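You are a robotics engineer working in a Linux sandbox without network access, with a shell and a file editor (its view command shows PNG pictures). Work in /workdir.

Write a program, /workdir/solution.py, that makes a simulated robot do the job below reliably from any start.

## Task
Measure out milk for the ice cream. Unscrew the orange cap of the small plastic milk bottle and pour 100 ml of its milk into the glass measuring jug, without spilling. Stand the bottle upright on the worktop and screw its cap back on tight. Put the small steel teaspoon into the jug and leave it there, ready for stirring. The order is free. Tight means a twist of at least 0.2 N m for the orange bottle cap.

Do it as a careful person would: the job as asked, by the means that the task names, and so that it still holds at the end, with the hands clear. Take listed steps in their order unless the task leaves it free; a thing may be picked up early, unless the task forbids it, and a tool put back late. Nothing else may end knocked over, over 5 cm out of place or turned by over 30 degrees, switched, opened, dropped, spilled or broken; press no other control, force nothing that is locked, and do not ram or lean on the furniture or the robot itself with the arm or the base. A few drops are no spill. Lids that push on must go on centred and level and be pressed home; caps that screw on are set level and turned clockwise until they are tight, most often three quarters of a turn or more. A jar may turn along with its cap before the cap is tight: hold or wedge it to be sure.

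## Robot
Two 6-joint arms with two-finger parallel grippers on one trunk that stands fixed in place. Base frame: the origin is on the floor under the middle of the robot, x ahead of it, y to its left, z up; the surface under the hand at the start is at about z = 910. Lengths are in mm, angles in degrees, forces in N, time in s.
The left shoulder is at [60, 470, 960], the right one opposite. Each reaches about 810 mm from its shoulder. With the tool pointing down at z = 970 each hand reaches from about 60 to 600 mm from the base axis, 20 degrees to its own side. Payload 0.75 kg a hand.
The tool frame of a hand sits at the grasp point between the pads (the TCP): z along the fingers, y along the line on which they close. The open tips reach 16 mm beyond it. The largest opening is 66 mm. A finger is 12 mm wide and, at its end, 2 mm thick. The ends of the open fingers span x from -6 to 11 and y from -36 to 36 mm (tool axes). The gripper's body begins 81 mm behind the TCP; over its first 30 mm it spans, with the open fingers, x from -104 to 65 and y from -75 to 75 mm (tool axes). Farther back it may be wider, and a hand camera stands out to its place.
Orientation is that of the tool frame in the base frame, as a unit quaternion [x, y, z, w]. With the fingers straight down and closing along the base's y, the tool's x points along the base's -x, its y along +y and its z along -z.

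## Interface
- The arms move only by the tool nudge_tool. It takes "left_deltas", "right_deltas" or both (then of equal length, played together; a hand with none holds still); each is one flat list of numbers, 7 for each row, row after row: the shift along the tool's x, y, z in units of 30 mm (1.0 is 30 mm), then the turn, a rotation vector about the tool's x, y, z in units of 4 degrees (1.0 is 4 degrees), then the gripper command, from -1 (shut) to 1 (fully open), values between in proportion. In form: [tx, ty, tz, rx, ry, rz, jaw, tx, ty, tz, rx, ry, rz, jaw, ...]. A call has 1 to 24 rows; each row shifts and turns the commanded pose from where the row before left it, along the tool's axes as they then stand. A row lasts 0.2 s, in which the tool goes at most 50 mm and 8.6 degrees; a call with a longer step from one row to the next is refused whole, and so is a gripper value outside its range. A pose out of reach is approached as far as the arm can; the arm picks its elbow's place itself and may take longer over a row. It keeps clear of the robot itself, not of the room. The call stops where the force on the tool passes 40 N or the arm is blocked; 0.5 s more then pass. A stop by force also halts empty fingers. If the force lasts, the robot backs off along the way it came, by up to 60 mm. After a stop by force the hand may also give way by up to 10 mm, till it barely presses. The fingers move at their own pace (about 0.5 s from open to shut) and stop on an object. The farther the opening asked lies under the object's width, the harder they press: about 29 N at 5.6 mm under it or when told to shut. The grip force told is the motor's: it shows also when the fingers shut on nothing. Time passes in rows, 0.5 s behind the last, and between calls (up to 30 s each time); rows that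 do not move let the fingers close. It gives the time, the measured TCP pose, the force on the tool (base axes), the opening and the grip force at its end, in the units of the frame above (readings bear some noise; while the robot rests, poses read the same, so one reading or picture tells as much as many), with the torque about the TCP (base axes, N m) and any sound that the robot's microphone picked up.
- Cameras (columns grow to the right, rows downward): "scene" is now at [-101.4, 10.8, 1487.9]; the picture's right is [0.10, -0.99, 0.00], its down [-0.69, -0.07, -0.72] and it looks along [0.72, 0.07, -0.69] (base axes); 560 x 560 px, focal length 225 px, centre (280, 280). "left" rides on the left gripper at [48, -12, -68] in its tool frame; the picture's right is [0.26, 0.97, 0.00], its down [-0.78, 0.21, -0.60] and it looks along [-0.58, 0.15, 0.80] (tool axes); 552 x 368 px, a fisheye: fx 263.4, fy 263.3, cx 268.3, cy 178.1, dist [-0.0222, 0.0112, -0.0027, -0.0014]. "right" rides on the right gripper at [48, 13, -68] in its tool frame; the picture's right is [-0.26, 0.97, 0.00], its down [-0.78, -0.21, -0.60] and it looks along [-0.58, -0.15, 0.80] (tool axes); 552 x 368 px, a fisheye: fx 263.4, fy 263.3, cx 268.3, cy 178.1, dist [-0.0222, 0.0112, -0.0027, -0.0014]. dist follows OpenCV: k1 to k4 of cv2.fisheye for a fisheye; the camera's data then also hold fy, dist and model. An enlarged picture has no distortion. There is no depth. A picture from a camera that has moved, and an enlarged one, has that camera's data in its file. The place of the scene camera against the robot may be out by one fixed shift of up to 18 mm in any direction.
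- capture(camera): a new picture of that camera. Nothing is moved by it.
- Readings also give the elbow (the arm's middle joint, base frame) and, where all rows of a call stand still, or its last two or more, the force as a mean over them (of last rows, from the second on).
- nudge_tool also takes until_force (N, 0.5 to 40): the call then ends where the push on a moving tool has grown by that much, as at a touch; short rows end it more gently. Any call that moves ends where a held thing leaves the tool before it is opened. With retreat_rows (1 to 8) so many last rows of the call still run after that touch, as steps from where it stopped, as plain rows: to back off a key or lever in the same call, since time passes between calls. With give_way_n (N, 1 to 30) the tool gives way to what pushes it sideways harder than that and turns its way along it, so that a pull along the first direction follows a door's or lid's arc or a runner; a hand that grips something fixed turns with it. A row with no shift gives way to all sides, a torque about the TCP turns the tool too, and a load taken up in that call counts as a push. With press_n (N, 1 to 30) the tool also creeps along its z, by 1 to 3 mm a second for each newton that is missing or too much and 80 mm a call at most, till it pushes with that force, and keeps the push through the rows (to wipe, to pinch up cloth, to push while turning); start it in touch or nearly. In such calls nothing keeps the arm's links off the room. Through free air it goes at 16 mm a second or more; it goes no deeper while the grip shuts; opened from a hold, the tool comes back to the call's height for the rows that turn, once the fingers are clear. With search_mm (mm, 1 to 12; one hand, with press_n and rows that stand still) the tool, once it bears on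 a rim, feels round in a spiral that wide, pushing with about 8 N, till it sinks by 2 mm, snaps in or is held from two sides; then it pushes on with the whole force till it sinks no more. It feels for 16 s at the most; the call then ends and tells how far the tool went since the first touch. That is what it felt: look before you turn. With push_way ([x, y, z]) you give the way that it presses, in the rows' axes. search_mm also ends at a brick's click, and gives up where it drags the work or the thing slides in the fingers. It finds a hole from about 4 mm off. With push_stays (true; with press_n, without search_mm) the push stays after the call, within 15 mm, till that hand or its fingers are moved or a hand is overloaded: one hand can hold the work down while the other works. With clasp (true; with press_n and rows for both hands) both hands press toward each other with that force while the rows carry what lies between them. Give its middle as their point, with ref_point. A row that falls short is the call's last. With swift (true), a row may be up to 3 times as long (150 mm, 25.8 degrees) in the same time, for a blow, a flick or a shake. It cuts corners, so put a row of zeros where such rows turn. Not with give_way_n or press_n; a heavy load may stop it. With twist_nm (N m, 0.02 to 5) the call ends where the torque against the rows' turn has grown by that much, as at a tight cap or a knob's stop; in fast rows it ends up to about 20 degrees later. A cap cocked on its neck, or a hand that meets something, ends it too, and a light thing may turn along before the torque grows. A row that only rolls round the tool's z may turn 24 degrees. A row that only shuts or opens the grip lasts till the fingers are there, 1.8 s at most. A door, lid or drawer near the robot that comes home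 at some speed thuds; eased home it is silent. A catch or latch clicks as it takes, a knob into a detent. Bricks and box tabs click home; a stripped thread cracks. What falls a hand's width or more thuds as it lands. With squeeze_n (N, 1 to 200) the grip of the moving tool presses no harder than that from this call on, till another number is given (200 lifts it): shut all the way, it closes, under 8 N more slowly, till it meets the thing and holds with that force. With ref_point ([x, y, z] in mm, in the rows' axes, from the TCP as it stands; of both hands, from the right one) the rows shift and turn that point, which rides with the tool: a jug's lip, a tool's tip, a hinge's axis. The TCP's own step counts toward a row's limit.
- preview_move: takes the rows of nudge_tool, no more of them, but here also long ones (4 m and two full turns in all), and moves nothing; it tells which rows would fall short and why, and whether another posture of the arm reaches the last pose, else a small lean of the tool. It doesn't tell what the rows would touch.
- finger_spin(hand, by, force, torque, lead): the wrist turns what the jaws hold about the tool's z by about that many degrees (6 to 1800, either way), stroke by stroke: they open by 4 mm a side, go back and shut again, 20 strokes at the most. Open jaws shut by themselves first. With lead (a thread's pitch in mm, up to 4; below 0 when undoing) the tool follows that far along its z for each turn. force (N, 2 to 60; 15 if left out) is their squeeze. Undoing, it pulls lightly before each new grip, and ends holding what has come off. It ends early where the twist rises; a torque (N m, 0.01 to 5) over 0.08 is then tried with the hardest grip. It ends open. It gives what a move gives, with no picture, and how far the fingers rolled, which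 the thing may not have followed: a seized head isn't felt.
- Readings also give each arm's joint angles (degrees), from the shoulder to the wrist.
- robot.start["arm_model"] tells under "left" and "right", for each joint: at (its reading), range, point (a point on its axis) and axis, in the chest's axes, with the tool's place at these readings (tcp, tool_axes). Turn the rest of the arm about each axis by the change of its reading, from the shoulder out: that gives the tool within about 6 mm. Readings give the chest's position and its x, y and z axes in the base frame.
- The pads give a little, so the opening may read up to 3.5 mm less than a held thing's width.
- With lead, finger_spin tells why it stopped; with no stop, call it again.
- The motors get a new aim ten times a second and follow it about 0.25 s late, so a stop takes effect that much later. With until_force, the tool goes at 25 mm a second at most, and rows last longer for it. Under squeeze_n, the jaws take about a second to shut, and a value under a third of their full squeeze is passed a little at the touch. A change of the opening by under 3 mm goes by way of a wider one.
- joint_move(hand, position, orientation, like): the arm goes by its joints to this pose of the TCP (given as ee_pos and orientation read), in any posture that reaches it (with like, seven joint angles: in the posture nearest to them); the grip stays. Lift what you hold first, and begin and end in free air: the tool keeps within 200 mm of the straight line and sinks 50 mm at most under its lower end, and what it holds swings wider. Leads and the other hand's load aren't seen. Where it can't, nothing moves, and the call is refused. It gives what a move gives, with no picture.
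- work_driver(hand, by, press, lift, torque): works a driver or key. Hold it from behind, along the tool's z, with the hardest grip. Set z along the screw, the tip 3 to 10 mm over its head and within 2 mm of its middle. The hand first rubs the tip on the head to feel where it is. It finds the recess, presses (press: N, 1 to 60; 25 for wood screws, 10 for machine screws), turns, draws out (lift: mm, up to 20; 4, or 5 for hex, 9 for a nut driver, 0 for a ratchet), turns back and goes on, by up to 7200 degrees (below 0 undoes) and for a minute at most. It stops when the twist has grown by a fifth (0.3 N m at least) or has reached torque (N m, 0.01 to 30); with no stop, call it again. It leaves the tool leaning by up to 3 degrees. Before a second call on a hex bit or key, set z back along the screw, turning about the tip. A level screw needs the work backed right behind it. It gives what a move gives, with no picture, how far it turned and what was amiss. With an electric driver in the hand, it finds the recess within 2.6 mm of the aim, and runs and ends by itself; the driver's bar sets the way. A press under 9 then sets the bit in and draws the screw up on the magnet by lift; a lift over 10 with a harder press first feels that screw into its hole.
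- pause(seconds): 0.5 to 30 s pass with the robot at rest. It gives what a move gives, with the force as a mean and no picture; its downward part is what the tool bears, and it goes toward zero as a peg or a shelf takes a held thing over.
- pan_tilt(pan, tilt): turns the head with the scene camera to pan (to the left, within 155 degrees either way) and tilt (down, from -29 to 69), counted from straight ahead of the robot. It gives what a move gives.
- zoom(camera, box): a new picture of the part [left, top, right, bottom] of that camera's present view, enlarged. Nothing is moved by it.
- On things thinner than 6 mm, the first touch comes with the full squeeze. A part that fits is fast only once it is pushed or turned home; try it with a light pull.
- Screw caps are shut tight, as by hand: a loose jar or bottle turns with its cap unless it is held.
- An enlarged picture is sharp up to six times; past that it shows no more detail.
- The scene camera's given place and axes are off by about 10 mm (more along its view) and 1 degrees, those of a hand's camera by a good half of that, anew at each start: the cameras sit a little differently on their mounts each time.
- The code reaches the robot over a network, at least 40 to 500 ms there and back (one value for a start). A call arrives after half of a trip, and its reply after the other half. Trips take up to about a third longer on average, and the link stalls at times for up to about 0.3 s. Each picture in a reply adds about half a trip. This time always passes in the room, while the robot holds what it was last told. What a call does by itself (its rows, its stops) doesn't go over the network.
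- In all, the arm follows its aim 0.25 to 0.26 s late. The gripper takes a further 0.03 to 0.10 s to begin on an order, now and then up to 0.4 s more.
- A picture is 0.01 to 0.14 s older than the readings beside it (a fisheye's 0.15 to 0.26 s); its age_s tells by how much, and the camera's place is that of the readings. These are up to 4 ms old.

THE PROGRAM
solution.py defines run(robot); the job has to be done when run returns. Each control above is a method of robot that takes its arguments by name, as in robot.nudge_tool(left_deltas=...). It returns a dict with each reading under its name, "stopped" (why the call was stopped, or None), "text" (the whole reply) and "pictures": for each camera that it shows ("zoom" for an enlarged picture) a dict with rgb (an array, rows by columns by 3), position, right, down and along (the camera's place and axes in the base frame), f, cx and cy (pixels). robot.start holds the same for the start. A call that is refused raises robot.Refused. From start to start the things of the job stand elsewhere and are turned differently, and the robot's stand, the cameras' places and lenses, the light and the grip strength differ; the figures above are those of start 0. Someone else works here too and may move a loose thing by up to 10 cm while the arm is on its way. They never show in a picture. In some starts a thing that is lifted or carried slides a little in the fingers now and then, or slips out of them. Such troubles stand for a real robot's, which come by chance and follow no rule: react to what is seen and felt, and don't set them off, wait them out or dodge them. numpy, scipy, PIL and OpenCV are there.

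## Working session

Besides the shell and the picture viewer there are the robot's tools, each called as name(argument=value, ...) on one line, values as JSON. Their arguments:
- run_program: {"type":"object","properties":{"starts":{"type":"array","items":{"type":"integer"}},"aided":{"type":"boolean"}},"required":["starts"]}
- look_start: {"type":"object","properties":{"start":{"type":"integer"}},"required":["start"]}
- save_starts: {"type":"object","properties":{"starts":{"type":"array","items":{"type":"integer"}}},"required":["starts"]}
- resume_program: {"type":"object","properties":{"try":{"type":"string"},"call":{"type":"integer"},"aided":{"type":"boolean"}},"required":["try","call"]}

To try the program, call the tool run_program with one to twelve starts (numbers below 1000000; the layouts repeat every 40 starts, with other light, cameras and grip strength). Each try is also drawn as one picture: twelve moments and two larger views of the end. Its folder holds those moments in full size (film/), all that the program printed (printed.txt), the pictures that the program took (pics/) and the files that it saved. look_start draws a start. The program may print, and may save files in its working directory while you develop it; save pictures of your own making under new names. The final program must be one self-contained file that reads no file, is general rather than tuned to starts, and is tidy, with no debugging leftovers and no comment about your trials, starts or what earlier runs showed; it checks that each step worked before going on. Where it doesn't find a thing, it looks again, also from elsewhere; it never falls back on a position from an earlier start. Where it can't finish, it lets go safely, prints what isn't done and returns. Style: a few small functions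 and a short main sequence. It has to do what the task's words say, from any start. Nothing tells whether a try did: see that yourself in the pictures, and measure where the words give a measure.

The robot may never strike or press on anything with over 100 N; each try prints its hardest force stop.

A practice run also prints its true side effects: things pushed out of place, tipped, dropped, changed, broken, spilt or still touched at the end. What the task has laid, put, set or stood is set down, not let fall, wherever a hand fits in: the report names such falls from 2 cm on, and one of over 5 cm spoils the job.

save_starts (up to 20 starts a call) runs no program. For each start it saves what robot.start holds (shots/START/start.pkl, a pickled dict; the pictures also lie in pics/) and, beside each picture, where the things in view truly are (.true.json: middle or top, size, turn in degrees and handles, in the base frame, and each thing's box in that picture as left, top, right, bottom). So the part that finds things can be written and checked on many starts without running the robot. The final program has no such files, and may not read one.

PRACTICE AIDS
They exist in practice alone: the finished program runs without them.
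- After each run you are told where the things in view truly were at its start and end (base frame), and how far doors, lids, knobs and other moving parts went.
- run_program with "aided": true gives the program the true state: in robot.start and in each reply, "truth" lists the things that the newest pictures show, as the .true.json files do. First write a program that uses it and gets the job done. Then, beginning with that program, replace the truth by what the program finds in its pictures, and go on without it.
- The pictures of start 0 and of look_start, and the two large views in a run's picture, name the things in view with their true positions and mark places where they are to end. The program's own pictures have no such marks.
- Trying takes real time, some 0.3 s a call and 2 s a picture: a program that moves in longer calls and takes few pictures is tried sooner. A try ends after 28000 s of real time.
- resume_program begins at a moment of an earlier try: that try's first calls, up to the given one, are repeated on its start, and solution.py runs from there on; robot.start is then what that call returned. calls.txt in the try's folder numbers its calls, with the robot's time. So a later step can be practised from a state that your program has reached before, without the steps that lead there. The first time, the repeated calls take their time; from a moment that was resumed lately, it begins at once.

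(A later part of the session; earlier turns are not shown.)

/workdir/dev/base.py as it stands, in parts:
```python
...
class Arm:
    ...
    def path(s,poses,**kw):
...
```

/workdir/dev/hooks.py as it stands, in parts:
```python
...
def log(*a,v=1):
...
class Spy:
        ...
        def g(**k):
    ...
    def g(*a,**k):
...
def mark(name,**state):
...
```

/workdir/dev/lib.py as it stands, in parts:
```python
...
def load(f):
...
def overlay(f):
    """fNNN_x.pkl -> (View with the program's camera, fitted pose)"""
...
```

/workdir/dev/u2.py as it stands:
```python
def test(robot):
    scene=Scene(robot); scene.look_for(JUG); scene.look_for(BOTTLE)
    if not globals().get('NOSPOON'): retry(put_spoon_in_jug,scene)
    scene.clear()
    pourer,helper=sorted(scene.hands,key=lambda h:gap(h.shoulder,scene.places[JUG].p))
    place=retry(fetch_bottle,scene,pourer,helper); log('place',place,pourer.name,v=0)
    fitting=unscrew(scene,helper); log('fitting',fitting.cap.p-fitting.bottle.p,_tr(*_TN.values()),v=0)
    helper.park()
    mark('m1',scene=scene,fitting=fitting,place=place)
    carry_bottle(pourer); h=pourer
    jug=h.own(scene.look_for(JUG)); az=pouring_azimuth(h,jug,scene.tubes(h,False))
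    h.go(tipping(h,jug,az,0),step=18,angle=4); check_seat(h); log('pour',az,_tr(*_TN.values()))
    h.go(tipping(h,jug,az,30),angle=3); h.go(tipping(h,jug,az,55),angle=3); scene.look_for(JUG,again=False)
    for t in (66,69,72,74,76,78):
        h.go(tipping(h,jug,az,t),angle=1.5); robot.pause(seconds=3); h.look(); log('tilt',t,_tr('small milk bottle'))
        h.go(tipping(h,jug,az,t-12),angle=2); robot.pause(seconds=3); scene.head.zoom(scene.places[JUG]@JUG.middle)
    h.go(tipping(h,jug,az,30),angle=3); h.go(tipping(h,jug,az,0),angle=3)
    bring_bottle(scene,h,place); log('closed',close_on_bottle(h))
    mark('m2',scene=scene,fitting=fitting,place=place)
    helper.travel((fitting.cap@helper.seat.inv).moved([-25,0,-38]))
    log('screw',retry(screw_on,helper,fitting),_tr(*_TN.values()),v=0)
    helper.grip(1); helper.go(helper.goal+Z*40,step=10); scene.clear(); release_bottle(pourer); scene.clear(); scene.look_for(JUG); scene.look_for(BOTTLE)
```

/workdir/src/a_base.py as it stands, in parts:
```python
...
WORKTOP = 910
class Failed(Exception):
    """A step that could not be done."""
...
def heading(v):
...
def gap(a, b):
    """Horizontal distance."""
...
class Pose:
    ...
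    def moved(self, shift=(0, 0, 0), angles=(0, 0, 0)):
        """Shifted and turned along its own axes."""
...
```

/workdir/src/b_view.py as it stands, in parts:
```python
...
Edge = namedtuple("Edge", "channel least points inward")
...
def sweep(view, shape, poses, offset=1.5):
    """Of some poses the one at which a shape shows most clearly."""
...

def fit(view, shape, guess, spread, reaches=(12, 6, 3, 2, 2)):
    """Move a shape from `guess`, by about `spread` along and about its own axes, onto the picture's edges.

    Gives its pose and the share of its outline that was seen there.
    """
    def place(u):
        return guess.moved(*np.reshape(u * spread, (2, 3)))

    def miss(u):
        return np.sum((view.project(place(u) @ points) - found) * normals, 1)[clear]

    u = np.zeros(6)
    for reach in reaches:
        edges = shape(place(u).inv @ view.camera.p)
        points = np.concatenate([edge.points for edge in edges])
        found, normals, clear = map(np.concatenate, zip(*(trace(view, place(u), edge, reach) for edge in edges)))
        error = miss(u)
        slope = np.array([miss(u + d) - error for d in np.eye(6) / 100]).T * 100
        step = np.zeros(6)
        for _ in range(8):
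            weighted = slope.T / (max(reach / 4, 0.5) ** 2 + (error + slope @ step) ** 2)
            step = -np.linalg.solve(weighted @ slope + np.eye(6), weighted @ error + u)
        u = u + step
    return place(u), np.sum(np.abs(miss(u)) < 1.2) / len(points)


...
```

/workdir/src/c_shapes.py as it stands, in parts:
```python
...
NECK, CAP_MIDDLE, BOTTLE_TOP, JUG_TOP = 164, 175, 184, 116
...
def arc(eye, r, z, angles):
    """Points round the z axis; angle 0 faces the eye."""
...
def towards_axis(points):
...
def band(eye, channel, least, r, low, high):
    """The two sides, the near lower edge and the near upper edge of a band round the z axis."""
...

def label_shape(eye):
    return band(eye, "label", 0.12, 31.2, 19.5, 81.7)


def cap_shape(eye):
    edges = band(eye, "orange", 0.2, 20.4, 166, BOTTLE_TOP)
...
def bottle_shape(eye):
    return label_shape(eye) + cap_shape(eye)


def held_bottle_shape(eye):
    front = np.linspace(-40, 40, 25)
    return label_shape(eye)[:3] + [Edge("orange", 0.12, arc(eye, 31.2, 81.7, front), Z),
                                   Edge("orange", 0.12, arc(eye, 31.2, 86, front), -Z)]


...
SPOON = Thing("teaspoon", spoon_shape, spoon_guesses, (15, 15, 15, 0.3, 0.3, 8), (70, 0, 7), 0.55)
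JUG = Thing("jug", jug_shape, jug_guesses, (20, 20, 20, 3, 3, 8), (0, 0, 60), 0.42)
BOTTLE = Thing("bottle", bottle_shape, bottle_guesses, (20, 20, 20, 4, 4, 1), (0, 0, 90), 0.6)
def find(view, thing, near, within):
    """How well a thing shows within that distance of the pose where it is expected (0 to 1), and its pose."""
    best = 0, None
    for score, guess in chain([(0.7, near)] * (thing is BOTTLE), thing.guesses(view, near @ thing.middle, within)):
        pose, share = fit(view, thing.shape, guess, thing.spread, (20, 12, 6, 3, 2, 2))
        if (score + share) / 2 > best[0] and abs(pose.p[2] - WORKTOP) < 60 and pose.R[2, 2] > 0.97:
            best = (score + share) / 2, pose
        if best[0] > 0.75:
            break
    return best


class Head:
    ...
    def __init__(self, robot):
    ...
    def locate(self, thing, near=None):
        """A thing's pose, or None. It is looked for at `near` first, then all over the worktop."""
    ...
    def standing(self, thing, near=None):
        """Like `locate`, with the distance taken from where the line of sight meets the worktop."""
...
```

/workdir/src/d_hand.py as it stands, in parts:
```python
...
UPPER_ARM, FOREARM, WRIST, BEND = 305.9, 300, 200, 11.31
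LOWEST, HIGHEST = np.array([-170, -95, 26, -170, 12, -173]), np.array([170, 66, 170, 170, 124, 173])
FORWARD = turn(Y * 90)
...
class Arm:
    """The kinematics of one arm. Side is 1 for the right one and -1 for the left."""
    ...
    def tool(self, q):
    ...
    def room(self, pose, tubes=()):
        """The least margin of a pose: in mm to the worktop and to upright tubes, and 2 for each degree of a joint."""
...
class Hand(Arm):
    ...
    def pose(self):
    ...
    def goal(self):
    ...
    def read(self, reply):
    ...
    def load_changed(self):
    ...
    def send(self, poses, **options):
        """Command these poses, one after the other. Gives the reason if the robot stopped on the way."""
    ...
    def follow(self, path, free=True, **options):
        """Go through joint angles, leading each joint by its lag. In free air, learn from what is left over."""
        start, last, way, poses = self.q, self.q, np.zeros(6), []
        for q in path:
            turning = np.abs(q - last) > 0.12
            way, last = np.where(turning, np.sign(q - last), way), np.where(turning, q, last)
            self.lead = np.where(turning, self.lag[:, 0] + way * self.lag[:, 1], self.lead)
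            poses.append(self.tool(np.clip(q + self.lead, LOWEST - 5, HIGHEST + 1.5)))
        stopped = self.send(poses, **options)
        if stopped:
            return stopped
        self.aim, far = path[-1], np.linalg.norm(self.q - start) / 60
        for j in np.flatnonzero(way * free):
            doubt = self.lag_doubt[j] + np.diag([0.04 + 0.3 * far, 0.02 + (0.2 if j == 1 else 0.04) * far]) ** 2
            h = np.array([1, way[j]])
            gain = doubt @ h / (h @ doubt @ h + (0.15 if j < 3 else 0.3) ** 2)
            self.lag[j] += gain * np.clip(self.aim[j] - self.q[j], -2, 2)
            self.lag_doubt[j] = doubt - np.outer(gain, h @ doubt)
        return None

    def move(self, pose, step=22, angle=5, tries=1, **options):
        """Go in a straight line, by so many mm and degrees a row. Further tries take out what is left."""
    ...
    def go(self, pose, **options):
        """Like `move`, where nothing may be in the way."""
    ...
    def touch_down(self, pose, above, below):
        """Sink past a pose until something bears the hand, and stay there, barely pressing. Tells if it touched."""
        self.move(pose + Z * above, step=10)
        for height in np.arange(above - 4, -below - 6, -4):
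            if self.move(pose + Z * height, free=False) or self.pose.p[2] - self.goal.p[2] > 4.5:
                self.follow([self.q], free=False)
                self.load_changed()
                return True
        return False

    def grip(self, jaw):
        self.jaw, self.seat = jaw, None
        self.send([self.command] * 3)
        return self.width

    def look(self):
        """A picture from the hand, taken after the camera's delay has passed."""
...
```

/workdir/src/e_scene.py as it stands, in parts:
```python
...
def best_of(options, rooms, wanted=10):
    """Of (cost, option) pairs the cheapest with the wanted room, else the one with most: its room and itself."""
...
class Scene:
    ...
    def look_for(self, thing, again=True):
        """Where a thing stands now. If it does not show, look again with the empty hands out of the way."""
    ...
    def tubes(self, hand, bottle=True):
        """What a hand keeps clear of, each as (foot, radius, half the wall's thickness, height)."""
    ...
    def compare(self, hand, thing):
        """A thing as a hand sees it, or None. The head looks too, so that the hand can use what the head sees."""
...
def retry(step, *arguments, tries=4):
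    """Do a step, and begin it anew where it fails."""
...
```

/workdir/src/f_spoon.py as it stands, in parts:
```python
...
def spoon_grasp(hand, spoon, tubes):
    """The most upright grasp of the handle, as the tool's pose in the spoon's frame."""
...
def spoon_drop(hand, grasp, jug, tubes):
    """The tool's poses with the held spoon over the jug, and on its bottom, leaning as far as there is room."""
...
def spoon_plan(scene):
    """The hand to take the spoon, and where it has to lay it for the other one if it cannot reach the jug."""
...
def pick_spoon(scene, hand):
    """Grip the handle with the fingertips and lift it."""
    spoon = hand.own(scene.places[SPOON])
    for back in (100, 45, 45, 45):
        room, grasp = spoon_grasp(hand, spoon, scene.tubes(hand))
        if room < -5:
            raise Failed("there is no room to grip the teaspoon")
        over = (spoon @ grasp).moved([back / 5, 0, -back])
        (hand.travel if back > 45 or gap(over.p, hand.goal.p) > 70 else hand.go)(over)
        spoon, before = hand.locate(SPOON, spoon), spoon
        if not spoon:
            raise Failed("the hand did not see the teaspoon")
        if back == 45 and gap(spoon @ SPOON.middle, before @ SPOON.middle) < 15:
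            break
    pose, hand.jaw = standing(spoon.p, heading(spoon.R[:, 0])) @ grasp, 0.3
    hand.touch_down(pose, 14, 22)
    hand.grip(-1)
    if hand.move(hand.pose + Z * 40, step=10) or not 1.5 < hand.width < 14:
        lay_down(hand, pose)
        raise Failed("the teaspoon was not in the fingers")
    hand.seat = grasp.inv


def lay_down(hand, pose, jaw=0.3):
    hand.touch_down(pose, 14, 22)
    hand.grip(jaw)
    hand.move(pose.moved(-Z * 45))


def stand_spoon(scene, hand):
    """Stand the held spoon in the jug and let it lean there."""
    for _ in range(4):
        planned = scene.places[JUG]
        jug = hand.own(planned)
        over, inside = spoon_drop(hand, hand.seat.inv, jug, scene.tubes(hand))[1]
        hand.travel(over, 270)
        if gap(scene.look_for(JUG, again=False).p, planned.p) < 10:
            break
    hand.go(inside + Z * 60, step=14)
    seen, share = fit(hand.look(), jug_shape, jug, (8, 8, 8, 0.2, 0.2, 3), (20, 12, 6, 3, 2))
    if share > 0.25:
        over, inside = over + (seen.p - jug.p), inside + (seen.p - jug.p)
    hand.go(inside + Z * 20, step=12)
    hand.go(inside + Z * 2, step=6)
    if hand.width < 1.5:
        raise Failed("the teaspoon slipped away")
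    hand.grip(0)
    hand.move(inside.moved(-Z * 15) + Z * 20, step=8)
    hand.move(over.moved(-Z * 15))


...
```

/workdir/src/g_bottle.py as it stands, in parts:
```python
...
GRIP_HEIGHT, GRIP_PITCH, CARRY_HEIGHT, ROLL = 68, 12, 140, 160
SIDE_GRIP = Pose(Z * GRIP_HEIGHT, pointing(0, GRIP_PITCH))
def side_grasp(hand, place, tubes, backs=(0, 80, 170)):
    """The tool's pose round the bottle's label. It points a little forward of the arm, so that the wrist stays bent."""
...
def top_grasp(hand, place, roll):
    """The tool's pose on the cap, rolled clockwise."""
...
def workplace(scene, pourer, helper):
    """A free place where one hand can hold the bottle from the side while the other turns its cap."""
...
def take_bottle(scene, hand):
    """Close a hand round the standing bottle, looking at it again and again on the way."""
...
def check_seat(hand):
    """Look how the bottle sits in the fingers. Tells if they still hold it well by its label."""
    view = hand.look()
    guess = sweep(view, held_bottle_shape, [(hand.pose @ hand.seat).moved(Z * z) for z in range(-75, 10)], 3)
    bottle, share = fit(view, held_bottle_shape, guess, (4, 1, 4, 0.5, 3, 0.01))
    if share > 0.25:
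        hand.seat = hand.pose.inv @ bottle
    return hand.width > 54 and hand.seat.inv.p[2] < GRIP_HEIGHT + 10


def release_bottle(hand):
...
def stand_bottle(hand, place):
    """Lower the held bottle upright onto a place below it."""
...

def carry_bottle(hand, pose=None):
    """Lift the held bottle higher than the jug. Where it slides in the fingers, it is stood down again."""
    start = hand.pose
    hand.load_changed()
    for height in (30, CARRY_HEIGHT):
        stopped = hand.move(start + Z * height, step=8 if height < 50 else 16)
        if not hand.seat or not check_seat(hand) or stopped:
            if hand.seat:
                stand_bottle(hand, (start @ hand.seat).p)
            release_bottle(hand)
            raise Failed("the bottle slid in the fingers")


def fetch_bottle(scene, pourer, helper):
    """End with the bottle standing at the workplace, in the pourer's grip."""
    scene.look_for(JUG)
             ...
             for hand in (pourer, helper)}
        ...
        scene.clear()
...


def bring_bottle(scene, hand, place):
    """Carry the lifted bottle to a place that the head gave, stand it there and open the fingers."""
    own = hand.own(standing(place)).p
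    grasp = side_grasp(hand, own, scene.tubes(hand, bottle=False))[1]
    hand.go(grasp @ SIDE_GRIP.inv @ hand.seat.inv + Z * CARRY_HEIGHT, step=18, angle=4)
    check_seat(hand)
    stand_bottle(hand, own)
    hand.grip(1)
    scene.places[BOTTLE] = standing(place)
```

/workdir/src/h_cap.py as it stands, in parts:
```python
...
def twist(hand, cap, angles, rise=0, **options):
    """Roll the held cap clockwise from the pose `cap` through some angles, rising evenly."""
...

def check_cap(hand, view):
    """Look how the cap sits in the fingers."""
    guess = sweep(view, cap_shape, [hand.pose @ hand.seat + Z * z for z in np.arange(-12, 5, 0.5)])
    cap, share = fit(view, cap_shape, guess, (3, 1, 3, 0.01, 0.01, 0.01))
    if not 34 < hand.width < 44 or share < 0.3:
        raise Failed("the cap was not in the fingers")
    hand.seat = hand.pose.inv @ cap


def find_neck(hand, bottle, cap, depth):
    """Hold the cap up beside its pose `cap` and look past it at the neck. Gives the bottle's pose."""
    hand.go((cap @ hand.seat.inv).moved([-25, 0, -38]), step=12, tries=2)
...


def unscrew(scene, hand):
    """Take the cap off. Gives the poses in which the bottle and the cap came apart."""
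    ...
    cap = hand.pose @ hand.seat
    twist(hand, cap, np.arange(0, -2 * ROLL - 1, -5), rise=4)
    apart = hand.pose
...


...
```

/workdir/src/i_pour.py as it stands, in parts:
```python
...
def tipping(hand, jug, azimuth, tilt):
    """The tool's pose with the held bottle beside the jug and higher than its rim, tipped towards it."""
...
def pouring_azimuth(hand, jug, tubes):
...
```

View /tmp/a.png

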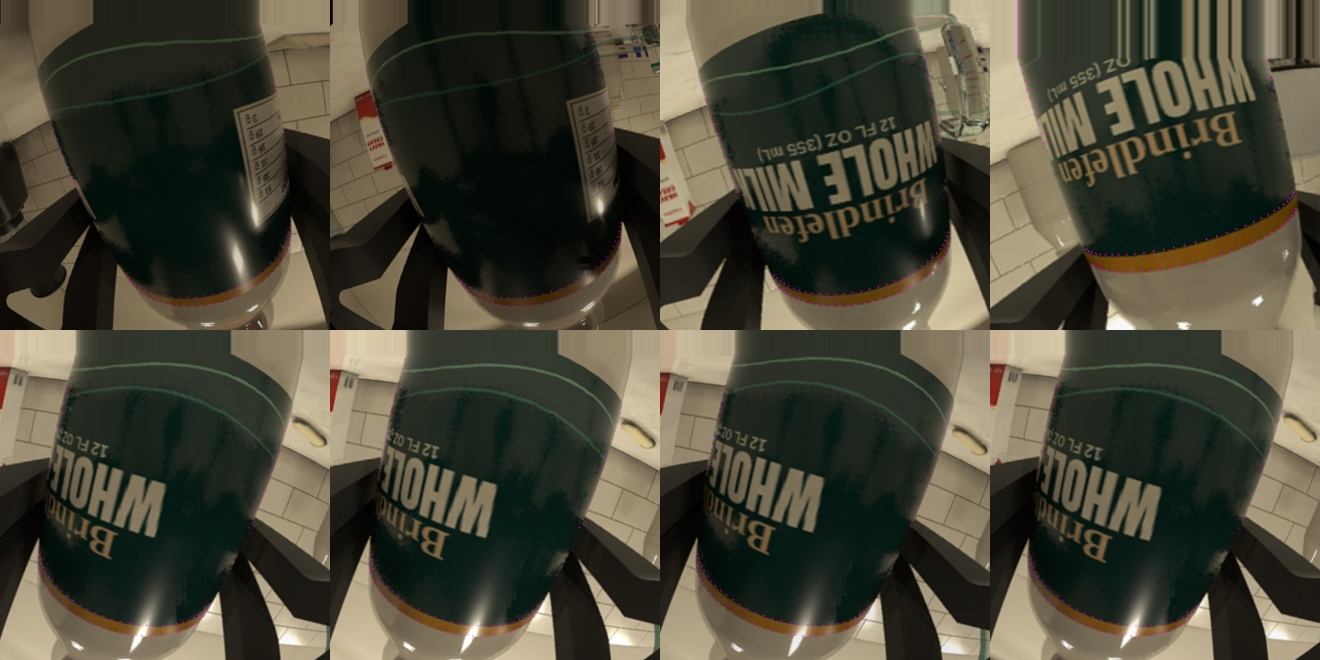

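```bash
cd /workdir
python3 - <<'E'
def sub(p,*pairs):
    s=open(p).read()
    for a,b in zip(pairs[::2],pairs[1::2]):
        assert a in s,(p,a); s=s.replace(a,b)
    open(p,'w').write(s)
sub('src/b_view.py','''def fit(view, shape, guess, spread, reaches=(12, 6, 3, 2, 2)):
    """Move a shape from `guess`, by about `spread` along and about its own axes, onto the picture's edges.

    Gives its pose and the share of its outline that was seen there.
    """
    def place(u):
        return guess.moved(*np.reshape(u * spread, (2, 3)))
''','''def fit(view, shape, guess, spread, reaches=(20, 12, 6, 3, 2, 2), pivot=0):
    """Move a shape from `guess` onto the picture's edges, by about `spread` along and about its axes at height `pivot`.

    Gives its pose and the share of its outline that was seen there.
    """
    def place(u):
        return guess.moved(Z * pivot).moved(*np.reshape(u * spread, (2, 3))).moved(-Z * pivot)
''')
sub('src/c_shapes.py','''    front = np.linspace(-40, 40, 25)
    return label_shape(eye)[:3] + [Edge("orange", 0.12, arc(eye, 31.2, 81.7, front), Z),
                                   Edge("orange", 0.12, arc(eye, 31.2, 86, front), -Z)]
''','''    """The sides of the label, as far as the fingers leave them free, and the orange ring above it."""
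    sides = band(eye, "dark", 0.1, 31.2, 19, 60)[:2]
    return sides + [Edge("orange", 0.12, arc(eye, 31.2, z, np.linspace(-60, 60, 25)), inward)
                    for z, inward in ((81.7, Z), (86, -Z))]


def held_cap_shape(eye):
    near, far = arc(eye, 20.4, 166, np.arange(-50, 51, 4)), arc(eye, 19.9, BOTTLE_TOP, np.arange(122, 239, 4))
    return [Edge("orange", 0.15, near, Z), Edge("orange", 0.15, far, towards_axis(far))]
''','''def label_shape(eye):
    return band(eye, "label", 0.12, 31.2, 19.5, 81.7)


''','','return label_shape(eye) + cap_shape(eye)','return band(eye, "label", 0.12, 31.2, 19.5, 81.7) + cap_shape(eye)',
'guess, thing.spread, (20, 12, 6, 3, 2, 2))','guess, thing.spread)')
sub('src/d_hand.py','np.array([-170, -95, 26, -170, 12, -173])','np.array([-170, -95, 40, -170, 12, -173])',
'''        start, last, way, poses = self.q, self.q, np.zeros(6), []
''','''        start, way, poses = self.q, np.zeros(6), []
        last = self.q if path[0] is self.aim else self.aim
''',
'''        for j in np.flatnonzero(way * free):
''','''        driven = np.maximum(way * (self.q - start), way * (self.aim - self.q)) > 0.08
        for j in np.flatnonzero(driven & free):
''',
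'''        self.move(pose + Z * above, step=10)
        for height in np.arange(above - 4, -below - 6, -4):
            if self.move(pose + Z * height, free=False) or self.pose.p[2] - self.goal.p[2] > 4.5:
                self.follow([self.q], free=False)
                self.load_changed()
                return True
        return False
''','''        self.move(pose + Z * above, step=10)
        offset = np.clip(self.pose.p[2] - self.goal.p[2], -3, 3)
        for height in np.arange(above - 5, -below - 8, -5):
            before = self.pose.p[2]
            stopped = self.move(pose + Z * height, free=False)
            if stopped or self.pose.p[2] > max(self.goal.p[2] + offset + 5.5, before - 1.5):
                self.aim = self.q
                self.send([self.tool(self.q + self.lead)])
                self.load_changed()
                return True
        return False
''')
sub('src/f_spoon.py','''    pose, hand.jaw = standing(spoon.p, heading(spoon.R[:, 0])) @ grasp, 0.3
    hand.touch_down(pose, 14, 22)
    hand.grip(-1)
''','''    pose, hand.jaw = standing(spoon.p, heading(spoon.R[:, 0])) @ grasp, -0.2
    hand.touch_down(pose, 14, 22)
    hand.jaw = -1
    hand.move(hand.goal - Z * 12 * abs(pose.R[2, 1]), free=False)
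    hand.grip(-1)
''',''', (20, 12, 6, 3, 2))''',')','def lay_down(hand, pose, jaw=0.3):','def lay_down(hand, pose, jaw=-0.2):')
sub('src/g_bottle.py','''held_bottle_shape, guess, (4, 1, 4, 0.5, 3, 0.01))
    if share > 0.25:''','''held_bottle_shape, guess, (3, 1, 4, 0.5, 3, 0.01), pivot=GRIP_HEIGHT)
    if share > 0.4:''','def carry_bottle(hand, pose=None):','def lift_bottle(hand):')
s=open('src/g_bottle.py').read()
a=s.index('def fetch_bottle(')
s=s[:a]+'''def bring_bottle(scene, hand, place):
    """Carry the lifted bottle to a place that the head gave, stand it there and open the fingers."""
    own = hand.own(standing(place)).p
    grasp = side_grasp(hand, own, scene.tubes(hand, bottle=False))[1]
    hand.go(grasp @ SIDE_GRIP.inv @ hand.seat.inv + Z * CARRY_HEIGHT, step=18, angle=4)
    check_seat(hand)
    stand_bottle(hand, own)
    hand.grip(1)
    scene.places[BOTTLE] = standing(place)


def fetch_bottle(scene, pourer, helper):
    """Stand the bottle at the workplace, unless it is there."""
    scene.look_for(JUG)
    bottle = scene.look_for(BOTTLE)
    place = workplace(scene, pourer, helper)
    if gap(bottle.p, place) > 25:
        hand = best_of([(hand is helper, hand) for hand in (pourer, helper)],
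                       lambda hand: [side_grasp(hand, hand.own(bottle).p, scene.tubes(hand, bottle=False))[0]])[1]
        take_bottle(scene, hand)
        lift_bottle(hand)
        bring_bottle(scene, hand, place)
        release_bottle(hand)


'''
open('src/g_bottle.py','w').write(s)
s=open('src/h_cap.py').read()
a=s.index('def check_cap('); b=s.index('def find_neck(')
s=s[:a]+'''def check_cap(hand, view):
    """Look how the cap sits in the fingers."""
    guess = sweep(view, held_cap_shape, [hand.pose @ (hand.seat + [x, 0, z])
                                         for x, z in product(range(-6, 7), range(-4, 13))], 3)
    cap, share = fit(view, held_cap_shape, guess, (3, 1, 3, 0.01, 0.01, 0.01), (6, 3, 2))
    if not 34 < hand.width < 44 or share < 0.4:
        raise Failed("the cap was not in the fingers")
    hand.seat = hand.pose.inv @ cap


'''+s[b:]
a=s.index('def unscrew('); b=s.index('    twist(hand, cap, np.arange(0, -2')
s=s[:a]+'''def study_bottle(scene, hand):
    """Look at the free-standing bottle from two sides, so that the hand learns to point straight down on it."""
    bottle = hand.own(scene.places[BOTTLE])
    for roll in (40 * hand.side, -40 * hand.side):
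        first = roll * hand.side > 0
        (hand.travel if first else hand.go)(top_grasp(hand, bottle.p, roll).moved([105, 0, -45]))
        bottle = scene.compare(hand, BOTTLE) if first else hand.locate(BOTTLE, bottle)
        if not bottle:
            raise Failed(f"the {hand.name} hand did not see the bottle")
    return bottle


def grip_cap(hand, bottle):
    """Come down on the cap with the wrist rolled clockwise, looking at it on the way, and grip it by its middle."""
    hand.go(top_grasp(hand, bottle.p, 20) + Z * 45)
    for height in (40, 24, 0, 0, 0):
        grasp = top_grasp(hand, bottle.p, ROLL) + Z * (bottle.p[2] - WORKTOP)
        if height == 0 and np.linalg.norm(hand.pose.p - grasp.p) < 1.2:
            break
        hand.go(grasp + Z * height, step=8, angle=7, tries=1 if height else 2)
        bottle, share = fit(hand.look(), cap_shape, bottle, (6, 6, 3, 0.01, 0.01, 0.01), (40, 20, 12, 6, 3, 2))
        if share < 0.5:
            hand.go(grasp + Z * 45)
            raise Failed(f"the {hand.name} hand did not see the cap")
    hand.grip(-1)
    hand.seat = hand.pose.inv @ bottle
    check_cap(hand, hand.look())


def unscrew(hand):
    """Turn the gripped cap off. Gives the poses in which the bottle and the cap came apart."""
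    cap = hand.pose @ hand.seat
'''+s[b:]
s=s.replace("np.arange(0, -2 * ROLL - 1, -5)","np.arange(0, -2 * ROLL - 1, -6.4)")
s+='''def open_bottle(scene, pourer, helper):
    fetch_bottle(scene, pourer, helper)
    bottle = study_bottle(scene, helper)
    take_bottle(scene, pourer)
    grip_cap(helper, bottle)
    return unscrew(helper)


'''
open('src/h_cap.py','w').write(s)
sub('dev/u2.py','''    place=retry(fetch_bottle,scene,pourer,helper); log('place',place,pourer.name,v=0)
    fitting=unscrew(scene,helper); log(''','''    mark('m0',scene=scene)
    fitting=retry(open_bottle,scene,pourer,helper); place=scene.places[BOTTLE].p; log(''','carry_bottle(pourer)','lift_bottle(pourer)')
E
dev/b.sh 0 dev/u2.py
cat > dev/mock.py <<'E'
"""Kinematic dry run of the planning over all layouts (perception = truth)."""
import glob,json,pickle,sys
for _f in sorted(glob.glob('/workdir/src/*.py')): exec(open(_f).read())
np.set_printoptions(precision=0,suppress=True,linewidth=200)
def truth(n):
    T={}
    for f in glob.glob(f'/workdir/shots/{n}/pics/*.true.json'):
        d=json.load(open(f)); d=d if isinstance(d,list) else d.get('things',d)
        T.update({t['name']:t for t in d})
    return T
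def true_pose(t):
    n=t['name']; return standing(t['centre'],t['yaw']).moved([24 if 'jug' in n else -70 if 'spoon' in n else 0,0,0])
def mk(n):
    T=truth(n); s=object.__new__(Scene); s.hands=[]
    for name in('left','right'):
        h=object.__new__(Hand); Arm.__init__(h,1 if name=='right' else -1); h.name=name; h.sighting=None; h.slack=np.zeros(6); h.seat=None; s.hands.append(h)
    s.places={SPOON:true_pose(T['teaspoon']),JUG:true_pose(T['glass measuring jug']),BOTTLE:true_pose(T['small milk bottle'])}
    return s,T
if __name__=='__main__':
  for n in range(40):
    s,T=mk(n); J=s.places[JUG]; B=s.places[BOTTLE]
    h,relay=spoon_plan(s); r,g=spoon_grasp(h,s.places[SPOON],s.tubes(h))
    sp=f"{h.name[0]} g{r:3.0f} up{abs(g.R[2,2]):.2f} "+('relay' if relay else f"d{spoon_drop(h,g,J,s.tubes(h))[0]:3.0f} ")
    P,H=sorted(s.hands,key=lambda h:gap(h.shoulder,J.p)); W=workplace(s,P,H); t=s.tubes(P,False)
    P.seat=SIDE_GRIP.inv; az=pouring_azimuth(P,J,t)
    print(n,'J',J.p[:2],'B',B.p[:2],sp,'| P',P.name[0],'fetch',*[f"{side_grasp(k,B.p,t)[0]:4.0f}" for k in(P,H)],'W',W[:2],*[f"{side_grasp(k,W,t)[0]:3.0f}" for k in(P,H)],f"top{H.room(top_grasp(H,W,0)+Z*20,t):3.0f} az{az:4.0f} r{min(P.room(tipping(P,J,az,k),t) for k in(0,50,90)):4.0f}")
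E
python3 dev/mock.py
```

```text
0 J [628.  85.] B [ 647. -234.] l g 28 up1.00 d 11  | P l fetch  -57   14 W [ 380. -170.]  14  14 top 30 az  11 r  29
1 J [588. -67.] B [ 538. -357.] l g 23 up0.99 d  3  | P r fetch   14  -57 W [380. 170.]  14  14 top 30 az   7 r  30
2 J [680. 174.] B [490.  34.] l g 28 up1.00 d 11  | P l fetch   14   14 W [ 380. -170.]  14  14 top 30 az  14 r  22
3 J [611. 133.] B [426. -93.] l g 18 up1.00 d 10  | P l fetch   14   14 W [ 380. -170.]  14  14 top 30 az  14 r  33
4 J [581. 208.] B [535. -99.] l g 18 up0.99 d  3  | P l fetch   14   14 W [ 380. -170.]  14  14 top 30 az  13 r  24
5 J [609. 163.] B [520. -85.] l g 18 up0.99 d  9  | P l fetch   14   14 W [ 380. -170.]  14  14 top 30 az  11 r  33
6 J [613.  38.] B [ 414. -130.] l g 28 up1.00 d 11  | P l fetch   14   14 W [ 380. -170.]  14  14 top 30 az  12 r  21
7 J [621. 103.] B [ 611. -198.] l g 28 up1.00 d 10  | P l fetch  -57   14 W [ 380. -170.]  14  14 top 30 az  12 r  33
8 J [657. 227.] B [522. -65.] l g 22 up1.00 d 11  | P l fetch   14   14 W [ 380. -170.]  14  14 top 30 az  13 r  23
9 J [610. 181.] B [504. -96.] l g 28 up1.00 d 11  | P l fetch   14   14 W [ 380. -170.]  14  14 top 30 az  12 r  33
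10 J [540. 115.] B [ 446. -112.] l g 28 up1.00 d 11  | P l fetch   14   14 W [ 380. -170.]  14  14 top 30 az  14 r  25
11 J [584. 174.] B [544. -32.] l g 28 up1.00 d 11  | P l fetch   14   14 W [ 380. -170.]  14  14 top 30 az  11 r  33
12 J [627. 108.] B [478. -71.] l g 28 up1.00 d 11  | P l fetch   14   14 W [ 380. -170.]  14  14 top 30 az  12 r  19
13 J [607.  35.] B [ 490. -119.] l g 17 up0.96 d  7  | P l fetch   14   14 W [ 380. -170.]  14  14 top 30 az  11 r  33
14 J [600. 157.] B [595.  10.] l g 28 up1.00 d 11  | P l fetch   11   14 W [ 380. -170.]  14  14 top 30 az  10 r  33
15 J [ 597. -142.] B [ 630. -294.] l g 15 up0.91 relay | P r fetch    6  -57 W [380. 170.]  14  14 top 30 az   1 r  30
16 J [621. 127.] B [516. -76.] l g 28 up1.00 d 11  | P l fetch   14   14 W [ 380. -170.]  14  14 top 30 az  14 r  33
17 J [596. 101.] B [598. -88.] l g 28 up1.00 d 11  | P l fetch   -9   14 W [ 380. -170.]  14  14 top 30 az  10 r  33
18 J [622. 137.] B [ 502. -117.] l g 28 up1.00 d 10  | P l fetch   14   14 W [ 380. -170.]  14  14 top 30 az  14 r  33
19 J [587. 199.] B [413. -32.] l g 28 up1.00 d 11  | P l fetch   14   14 W [ 380. -170.]  14  14 top 30 az  13 r  33
20 J [553.  -5.] B [ 589. -282.] l g 28 up1.00 d 11  | P r fetch   14  -57 W [380. 170.]  14  14 top 30 az  13 r  31
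21 J [650. 141.] B [ 485. -122.] l g 28 up1.00 d 11  | P l fetch   14   14 W [ 380. -170.]  14  14 top 30 az  11 r  33
22 J [589. 237.] B [475. -77.] l g 10 up0.99 d 14  | P l fetch   14   14 W [ 380. -170.]  14  14 top 30 az  11 r  33
23 J [599. -70.] B [ 652. -304.] r g 28 up1.00 d 11  | P r fetch   14  -57 W [380. 170.]  14  14 top 30 az   7 r  30
24 J [503. 117.] B [ 620. -242.] l g 20 up1.00 d 10  | P l fetch  -57   14 W [ 380. -170.]  14  14 top 30 az  11 r  33
25 J [624.  40.] B [ 597. -138.] r g 26 up0.96 relay | P l fetch  -57   14 W [ 380. -170.]  14  14 top 30 az  13 r  33
26 J [604. -59.] B [ 414. -201.] l g 28 up1.00 relay | P r fetch   14   14 W [380. 170.]  14  14 top 30 az   7 r  31
27 J [644. -58.] B [ 653. -325.] r g 28 up1.00 d  8  | P r fetch   14  -57 W [380. 170.]  14  14 top 30 az   5 r  21
28 J [606. -15.] B [ 600. -181.] r g 28 up1.00 d 10  | P r fetch   14  -57 W [380. 170.]  14  14 top 30 az  10 r  30
29 J [588. 189.] B [533. -95.] l g 28 up1.00 d 11  | P l fetch   14   14 W [ 380. -170.]  14  14 top 30 az  17 r  13
30 J [623. -37.] B [ 608. -240.] l g 13 up1.00 relay | P r fetch   14  -57 W [380. 170.]  14  14 top 30 az   8 r  30
31 J [553.  52.] B [ 507. -126.] l g 28 up1.00 d 11  | P l fetch   14   14 W [ 380. -170.]  14  14 top 30 az  10 r  33
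32 J [607.  43.] B [ 593. -358.] r g 28 up1.00 relay | P l fetch  -57   14 W [ 380. -170.]  14  14 top 30 az  12 r  33
33 J [607.  53.] B [ 592. -264.] l g 11 up1.00 d 11  | P l fetch  -57   14 W [ 380. -170.]  14  14 top 30 az  13 r  33
34 J [559. -12.] B [ 447. -234.] l g 28 up1.00 d 11  | P r fetch   14  -57 W [380. 170.]  14  14 top 30 az  13 r  31
35 J [612. -33.] B [ 569. -198.] l g 24 up0.99 relay | P r fetch   14  -57 W [380. 170.]  14  14 top 30 az   8 r  31
36 J [587.  55.] B [ 503. -107.] l g 28 up1.00 d 11  | P l fetch   12   14 W [ 380. -170.]  14  14 top 30 az  12 r  33
37 J [634.  76.] B [ 599. -287.] l g 17 up0.96 d  7  | P l fetch  -57   14 W [ 380. -170.]  14  14 top 30 az  11 r  33
38 J [556.  38.] B [ 581. -225.] l g 28 up1.00 d 11  | P l fetch  -57   14 W [ 380. -170.]  14  14 top 30 az  14 r  33
39 J [566. 125.] B [597. -42.] l g 16 up0.96 d  7  | P l fetch   -3   14 W [ 380. -170.]  14  14 top 30 az  11 r  33
```

run_program(starts=[0,26,39,1,4,15], aided=true)

```text
start 0: the program ran to its end; ended at 37 s after 30 calls; force stops 0; side effects: none; picture: runs/030_start0/film.png
truly, at the start (base frame, mm): small milk bottle middle [647.0, -234.0, 1000.0], turned -5.0 degrees; glass measuring jug middle [625.0, 109.0, 968.0], turned -84.0 degrees; quartz worktop top [630.0, -40.0, 910.0], turned -90.0 degrees; teaspoon middle [464.0, 175.0, 917.0], turned -118.0 degrees; steel pot middle [661.0, 466.0, 1000.0], turned -64.0 degrees; orange bottle cap middle [647.0, -234.0, 1085.0], turned -5.0 degrees; top left drawer unit drawer middle [472.0, 622.0, 779.0], slid to 0.0 (shut 0.0, open 475.0)
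truly, at the end (base frame, mm): small milk bottle middle [647.0, -234.0, 1000.0], turned -5.0 degrees; glass measuring jug middle [625.0, 109.0, 968.0], turned -84.0 degrees; quartz worktop top [630.0, -40.0, 910.0], turned -90.0 degrees; teaspoon middle [464.0, 175.0, 917.0], turned -118.0 degrees; short whisk middle [720.0, 328.0, 937.0], turned 2.0 degrees; steel pot middle [661.0, 466.0, 1000.0], turned -64.0 degrees; latex finger cot middle [766.0, 1.0, 916.0], turned -28.0 degrees; open sugar bag middle [805.0, 420.0, 979.0], turned -82.0 degrees; orange bottle cap middle [647.0, -234.0, 1085.0], turned -5.0 degrees; glass milk bottle middle [910.0, 250.0, 1036.0], turned -90.0 degrees; top left drawer unit drawer middle [472.0, 622.0, 779.0], slid to 0.0 (shut 0.0, open 475.0)
truly, parts that move: top left drawer unit drawer slides from 0 (shut) to 475 (open) mm: 0 at the start, 0 to 0 on the way, 0 at the end
   37 _spoon_in_jug
    pick_spoon(scene, hand)
    ~~~~~~~~~~^^^^^^^^^^^^^
  File "solution.py", line 790, in pick_spoon
    hand.move(hand.goal - Z * 12 * abs(pose.R[2, 1]), free=False)
              ~~~~~~~~~~^~~~~~~~~~~~~~~~~~~~~~~~~~~~
TypeError: unsupported operand type(s) for -: 'Pose' and 'float'

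start 26: the program ran to its end; ended at 44 s after 33 calls; force stops 0; side effects: none; picture: runs/030_start26/film.png
truly, at the start (base frame, mm): small milk bottle middle [414.0, -201.0, 1000.0], turned -76.0 degrees; glass measuring jug middle [580.0, -64.0, 968.0], turned 11.0 degrees; quartz worktop top [630.0, -40.0, 910.0], turned -90.0 degrees; teaspoon middle [377.0, 169.0, 917.0], turned -104.0 degrees; orange bottle cap middle [414.0, -201.0, 1085.0], turned -76.0 degrees; steel pot middle [661.0, 466.0, 1000.0], turned -64.0 degrees; black pot trivet middle [620.0, 550.0, 919.0], turned -90.0 degrees; top left drawer unit drawer middle [472.0, 622.0, 779.0], slid to 0.0 (shut 0.0, open 475.0)
truly, at the end (base frame, mm): small milk bottle middle [414.0, -201.0, 1000.0], turned -76.0 degrees; glass measuring jug middle [580.0, -64.0, 968.0], turned 11.0 degrees; quartz worktop top [630.0, -40.0, 910.0], turned -90.0 degrees; teaspoon middle [377.0, 169.0, 917.0], turned -104.0 degrees; orange bottle cap middle [414.0, -201.0, 1085.0], turned -76.0 degrees; short whisk middle [720.0, 328.0, 937.0], turned 2.0 degrees; steel pot middle [661.0, 466.0, 1000.0], turned -64.0 degrees; black pot trivet middle [620.0, 550.0, 919.0], turned -90.0 degrees; latex finger cot middle [766.0, 1.0, 916.0], turned -28.0 degrees; left base cupboard door middle [274.0, 138.0, 511.0], turned to 0.0 degrees (shut 0.0, open 108.0)
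truly, parts that move: top left drawer unit drawer slides from 0 (shut) to 475 (open) mm: 0 at the start, 0 to 0 on the way, 0 at the end; left base cupboard door turns from 0 (shut) to 108 (open) degrees: 0 at the start, 0 to 0 on the way, 0 at the end
   44 _spoon_in_jug
    pick_spoon(scene, hand)
    ~~~~~~~~~~^^^^^^^^^^^^^
  File "solution.py", line 790, in pick_spoon
    hand.move(hand.goal - Z * 12 * abs(pose.R[2, 1]), free=False)
              ~~~~~~~~~~^~~~~~~~~~~~~~~~~~~~~~~~~~~~
TypeError: unsupported operand type(s) for -: 'Pose' and 'float'

start 39: the program ran to its end; ended at 36 s after 30 calls; force stops 0; side effects: none; picture: runs/030_start39/film.png
truly, at the start (base frame, mm): small milk bottle middle [597.0, -42.0, 1000.0], turned -43.0 degrees; glass measuring jug middle [566.0, 149.0, 968.0], turned -89.0 degrees; quartz worktop top [630.0, 60.0, 910.0], turned -90.0 degrees; teaspoon middle [424.0, 124.0, 917.0], turned 101.0 degrees; steel pot middle [661.0, 566.0, 1000.0], turned -64.0 degrees; top right drawer unit drawer middle [472.0, -606.0, 779.0], slid to 0.0 (shut 0.0, open 475.0)
truly, at the end (base frame, mm): small milk bottle middle [597.0, -42.0, 1000.0], turned -43.0 degrees; glass measuring jug middle [566.0, 149.0, 968.0], turned -89.0 degrees; quartz worktop top [630.0, 60.0, 910.0], turned -90.0 degrees; teaspoon middle [424.0, 124.0, 917.0], turned 101.0 degrees; orange bottle cap middle [597.0, -42.0, 1085.0], turned -43.0 degrees; latex finger cot middle [766.0, 101.0, 916.0], turned -28.0 degrees; short whisk middle [720.0, 428.0, 937.0], turned 2.0 degrees; top right drawer unit drawer middle [472.0, -606.0, 779.0], slid to 0.0 (shut 0.0, open 475.0)
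truly, parts that move: top right drawer unit drawer slides from 0 (shut) to 475 (open) mm: 0 at the start, 0 to 0 on the way, 0 at the end
   36 _spoon_in_jug
    pick_spoon(scene, hand)
    ~~~~~~~~~~^^^^^^^^^^^^^
  File "solution.py", line 790, in pick_spoon
    hand.move(hand.goal - Z * 12 * abs(pose.R[2, 1]), free=False)
              ~~~~~~~~~~^~~~~~~~~~~~~~~~~~~~~~~~~~~~
TypeError: unsupported operand type(s) for -: 'Pose' and 'float'

start 1: the program ran to its end; ended at 46 s after 31 calls; force stops 0; side effects: none; picture: runs/030_start1/film.png
truly, at the start (base frame, mm): small milk bottle middle [538.0, -357.0, 1000.0], turned 29.0 degrees; glass measuring jug middle [589.0, -43.0, 968.0], turned -93.0 degrees; quartz worktop top [630.0, -90.0, 910.0], turned -90.0 degrees; teaspoon middle [406.0, 71.0, 917.0], turned 154.0 degrees; orange bottle cap middle [538.0, -357.0, 1085.0], turned 29.0 degrees; steel pot middle [661.0, 416.0, 1000.0], turned -64.0 degrees; black pot trivet middle [620.0, 500.0, 919.0], turned -90.0 degrees; top left drawer unit drawer middle [472.0, 572.0, 779.0], slid to 0.0 (shut 0.0, open 475.0); short wooden spoon middle [610.0, 662.0, 918.0], turned 0.0 degrees
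truly, at the end (base frame, mm): small milk bottle middle [538.0, -357.0, 1000.0], turned 29.0 degrees; glass measuring jug middle [589.0, -43.0, 968.0], turned -93.0 degrees; quartz worktop top [630.0, -90.0, 910.0], turned -90.0 degrees; teaspoon middle [406.0, 71.0, 917.0], turned 154.0 degrees; short whisk middle [720.0, 278.0, 937.0], turned 2.0 degrees; latex finger cot middle [766.0, -49.0, 916.0], turned -28.0 degrees; steel pot middle [661.0, 416.0, 1000.0], turned -64.0 degrees; black pot trivet middle [620.0, 500.0, 919.0], turned -90.0 degrees; top left drawer unit drawer middle [472.0, 572.0, 779.0], slid to 0.0 (shut 0.0, open 475.0); left base cupboard door middle [274.0, 88.0, 511.0], turned to 0.0 degrees (shut 0.0, open 108.0)
truly, parts that move: top left drawer unit drawer slides from 0 (shut) to 475 (open) mm: 0 at the start, 0 to 0 on the way, 0 at the end; left base cupboard door turns from 0 (shut) to 108 (open) degrees: 0 at the start, 0 to 0 on the way, 0 at the end
   45 _spoon_in_jug
    pick_spoon(scene, hand)
    ~~~~~~~~~~^^^^^^^^^^^^^
  File "solution.py", line 790, in pick_spoon
    hand.move(hand.goal - Z * 12 * abs(pose.R[2, 1]), free=False)
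              ~~~~~~~~~~^~~~~~~~~~~~~~~~~~~~~~~~~~~~
TypeError: unsupported operand type(s) for -: 'Pose' and 'float'

start 4: the program ran to its end; ended at 38 s after 31 calls; force stops 0; side effects: none; picture: runs/030_start4/film.png
truly, at the start (base frame, mm): small milk bottle middle [535.0, -99.0, 1000.0], turned 155.0 degrees; glass measuring jug middle [576.0, 231.0, 968.0], turned -77.0 degrees; teaspoon middle [392.0, 191.0, 917.0], turned -177.0 degrees; top right drawer unit drawer middle [472.0, -506.0, 779.0], slid to 0.0 (shut 0.0, open 475.0); orange bottle cap middle [535.0, -99.0, 1085.0], turned 155.0 degrees
truly, at the end (base frame, mm): small milk bottle middle [535.0, -99.0, 1000.0], turned 155.0 degrees; glass measuring jug middle [576.0, 231.0, 968.0], turned -77.0 degrees; quartz worktop top [630.0, 160.0, 910.0], turned -90.0 degrees; teaspoon middle [392.0, 191.0, 917.0], turned -177.0 degrees; latex finger cot middle [766.0, 201.0, 916.0], turned -28.0 degrees; orange bottle cap middle [535.0, -99.0, 1085.0], turned 155.0 degrees; top right drawer unit drawer middle [472.0, -506.0, 779.0], slid to 0.0 (shut 0.0, open 475.0); short whisk middle [720.0, 528.0, 937.0], turned 2.0 degrees
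truly, parts that move: top right drawer unit drawer slides from 0 (shut) to 475 (open) mm: 0 at the start, 0 to 0 on the way, 0 at the end
   38 _spoon_in_jug
    pick_spoon(scene, hand)
    ~~~~~~~~~~^^^^^^^^^^^^^
  File "solution.py", line 790, in pick_spoon
    hand.move(hand.goal - Z * 12 * abs(pose.R[2, 1]), free=False)
              ~~~~~~~~~~^~~~~~~~~~~~~~~~~~~~~~~~~~~~
TypeError: unsupported operand type(s) for -: 'Pose' and 'float'

start 15: the program ran to its end; ended at 71 s after 53 calls; force stops 0; side effects: none; picture: runs/030_start15/film.png
truly, at the start (base frame, mm): small milk bottle middle [630.0, -294.0, 1000.0], turned -89.0 degrees; glass measuring jug middle [606.0, -120.0, 968.0], turned -111.0 degrees; quartz worktop top [680.0, -190.0, 910.0], turned -90.0 degrees; teaspoon middle [414.0, 29.0, 917.0], turned -163.0 degrees; orange bottle cap middle [630.0, -294.0, 1085.0], turned -89.0 degrees; kitchen scale tare button middle [574.0, 630.0, 929.0], slid to -0.0 (shut 0.0, open 2.0); steel pot middle [711.0, 316.0, 1000.0], turned -64.0 degrees; top left drawer unit drawer middle [522.0, 472.0, 779.0], slid to 0.0 (shut 0.0, open 475.0); black pot trivet middle [670.0, 400.0, 919.0], turned -90.0 degrees
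truly, at the end (base frame, mm): small milk bottle middle [630.0, -294.0, 1000.0], turned -89.0 degrees; glass measuring jug middle [606.0, -120.0, 968.0], turned -111.0 degrees; quartz worktop top [680.0, -190.0, 910.0], turned -90.0 degrees; teaspoon middle [414.0, 29.0, 917.0], turned -163.0 degrees; short whisk middle [770.0, 178.0, 937.0], turned 2.0 degrees; orange bottle cap middle [630.0, -294.0, 1085.0], turned -89.0 degrees; steel pot middle [711.0, 316.0, 1000.0], turned -64.0 degrees
truly, parts that move: kitchen scale tare button slides from 0 (shut) to 2 (open) mm: -0 at the start, -0 to -0 on the way, -0 at the end; top left drawer unit drawer slides from 0 (shut) to 475 (open) mm: 0 at the start, 0 to 0 on the way, 0 at the end
Trying again, as the left hand did not see the jug.
Trying again, as the left hand did not see the jug.
Trying again, as the left hand did not see the jug.
   70  line 717, in retry
    return step(*arguments)
  File "solution.py", line 831, in put_spoon_in_jug
    scene.sight(hand)
    ~~~~~~~~~~~^^^^^^
  File "solution.py", line 707, in sight
    raise Failed(f"the {hand.name} hand did not see the jug")
<run_path>.Failed: the left hand did not see the jug
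```

```bash
cd /workdir; grep -E "find jug|slack| l p=" runs/030_start15/log.txt | head -12 | cut -c1-200; cd runs/030_start15; python3 /workdir/dev/mont.py /tmp/m.png 3 552 $(ls f*_jug.jpg | sed -n 4,6p)
```

```text
   3.7#6 find jug 0.79 [ 576.5 -139.8  904.1] r[  -0.9   -0.  -111.5] ng jug:[606.0, -120.0, 968.0],-111.0,0
   3.7#9 find jug 0.76 [ 582.6 -135.2  910.1] r[  -0.     0.  -111.6] ng jug:[606.0, -120.0, 968.0],-111.0,0
   3.7#13 find jug 0.76 [ 582.7 -135.1  910. ] r[  -0.     0.  -111.6] ng jug:[606.0, -120.0, 968.0],-111.0,0
  16.6#18 l p=[ 428.3   44.3 1152.2] dp=[ 0.8 -0.2 -0.6] dR=[ 0.4 -0.3 -0.1] q=[49 27 37  0 85  0] F=[-15.6, 18.3, -14.1] M=[0.01, 0.0, 0.0] w=66.2
  16.6#19 find jug 0 None ng jug:[606.0, -120.0, 968.0],-111.0,0
  18.8#20 l p=[ 369.1   19.  1139. ] dp=[-0.4  1.1 -8.7] dR=[1.3 0.2 0.3] q=[ 62  27  40 -18  89  34] F=[-7.9, 17.4, -12.3] M=[-0.27, -0.07, -0.13] w=66.2
  18.8#21 find jug 0 None ng jug:[606.0, -120.0, 968.0],-111.0,0
  21.8#22 l p=[ 463.7   97.5 1138.4] dp=[ 1.4 -0.6 -9.3] dR=[1.1 1.1 0.1] q=[ 36  29  38  18  90 -34] F=[-1.4, -0.2, 0.9] M=[0.28, 0.2, 0.02] w=66.2
  21.8#23 find jug 0 None ng jug:[606.0, -120.0, 968.0],-111.0,0
  26.2#24 l p=[ 298.4  469.9 1170.2] dp=[-1.6 -0.1 10.2] dR=[-0.3 -2.1 -0.1] q=[  0 -20  89   0 109   0] F=[11.4, -0.9, 9.2] M=[-0.05, -0.32, -0.04] w=66.2
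  26.2#25 find jug 0.76 [ 582.6 -135.1  910.1] r[   0.     0.  -111.5] ng jug:[606.0, -120.0, 968.0],-111.0,0
  33.1#28 l p=[ 426.1   42.4 1149.1] dp=[-1.4 -2.1 -3.7] dR=[ 0.4 -0.  -0.2] q=[50 27 39  0 85  0] F=[-15.1, 19.1, -15.6] M=[-0.2, -0.04, -0.01] w=66.2
(1656, 368)
```

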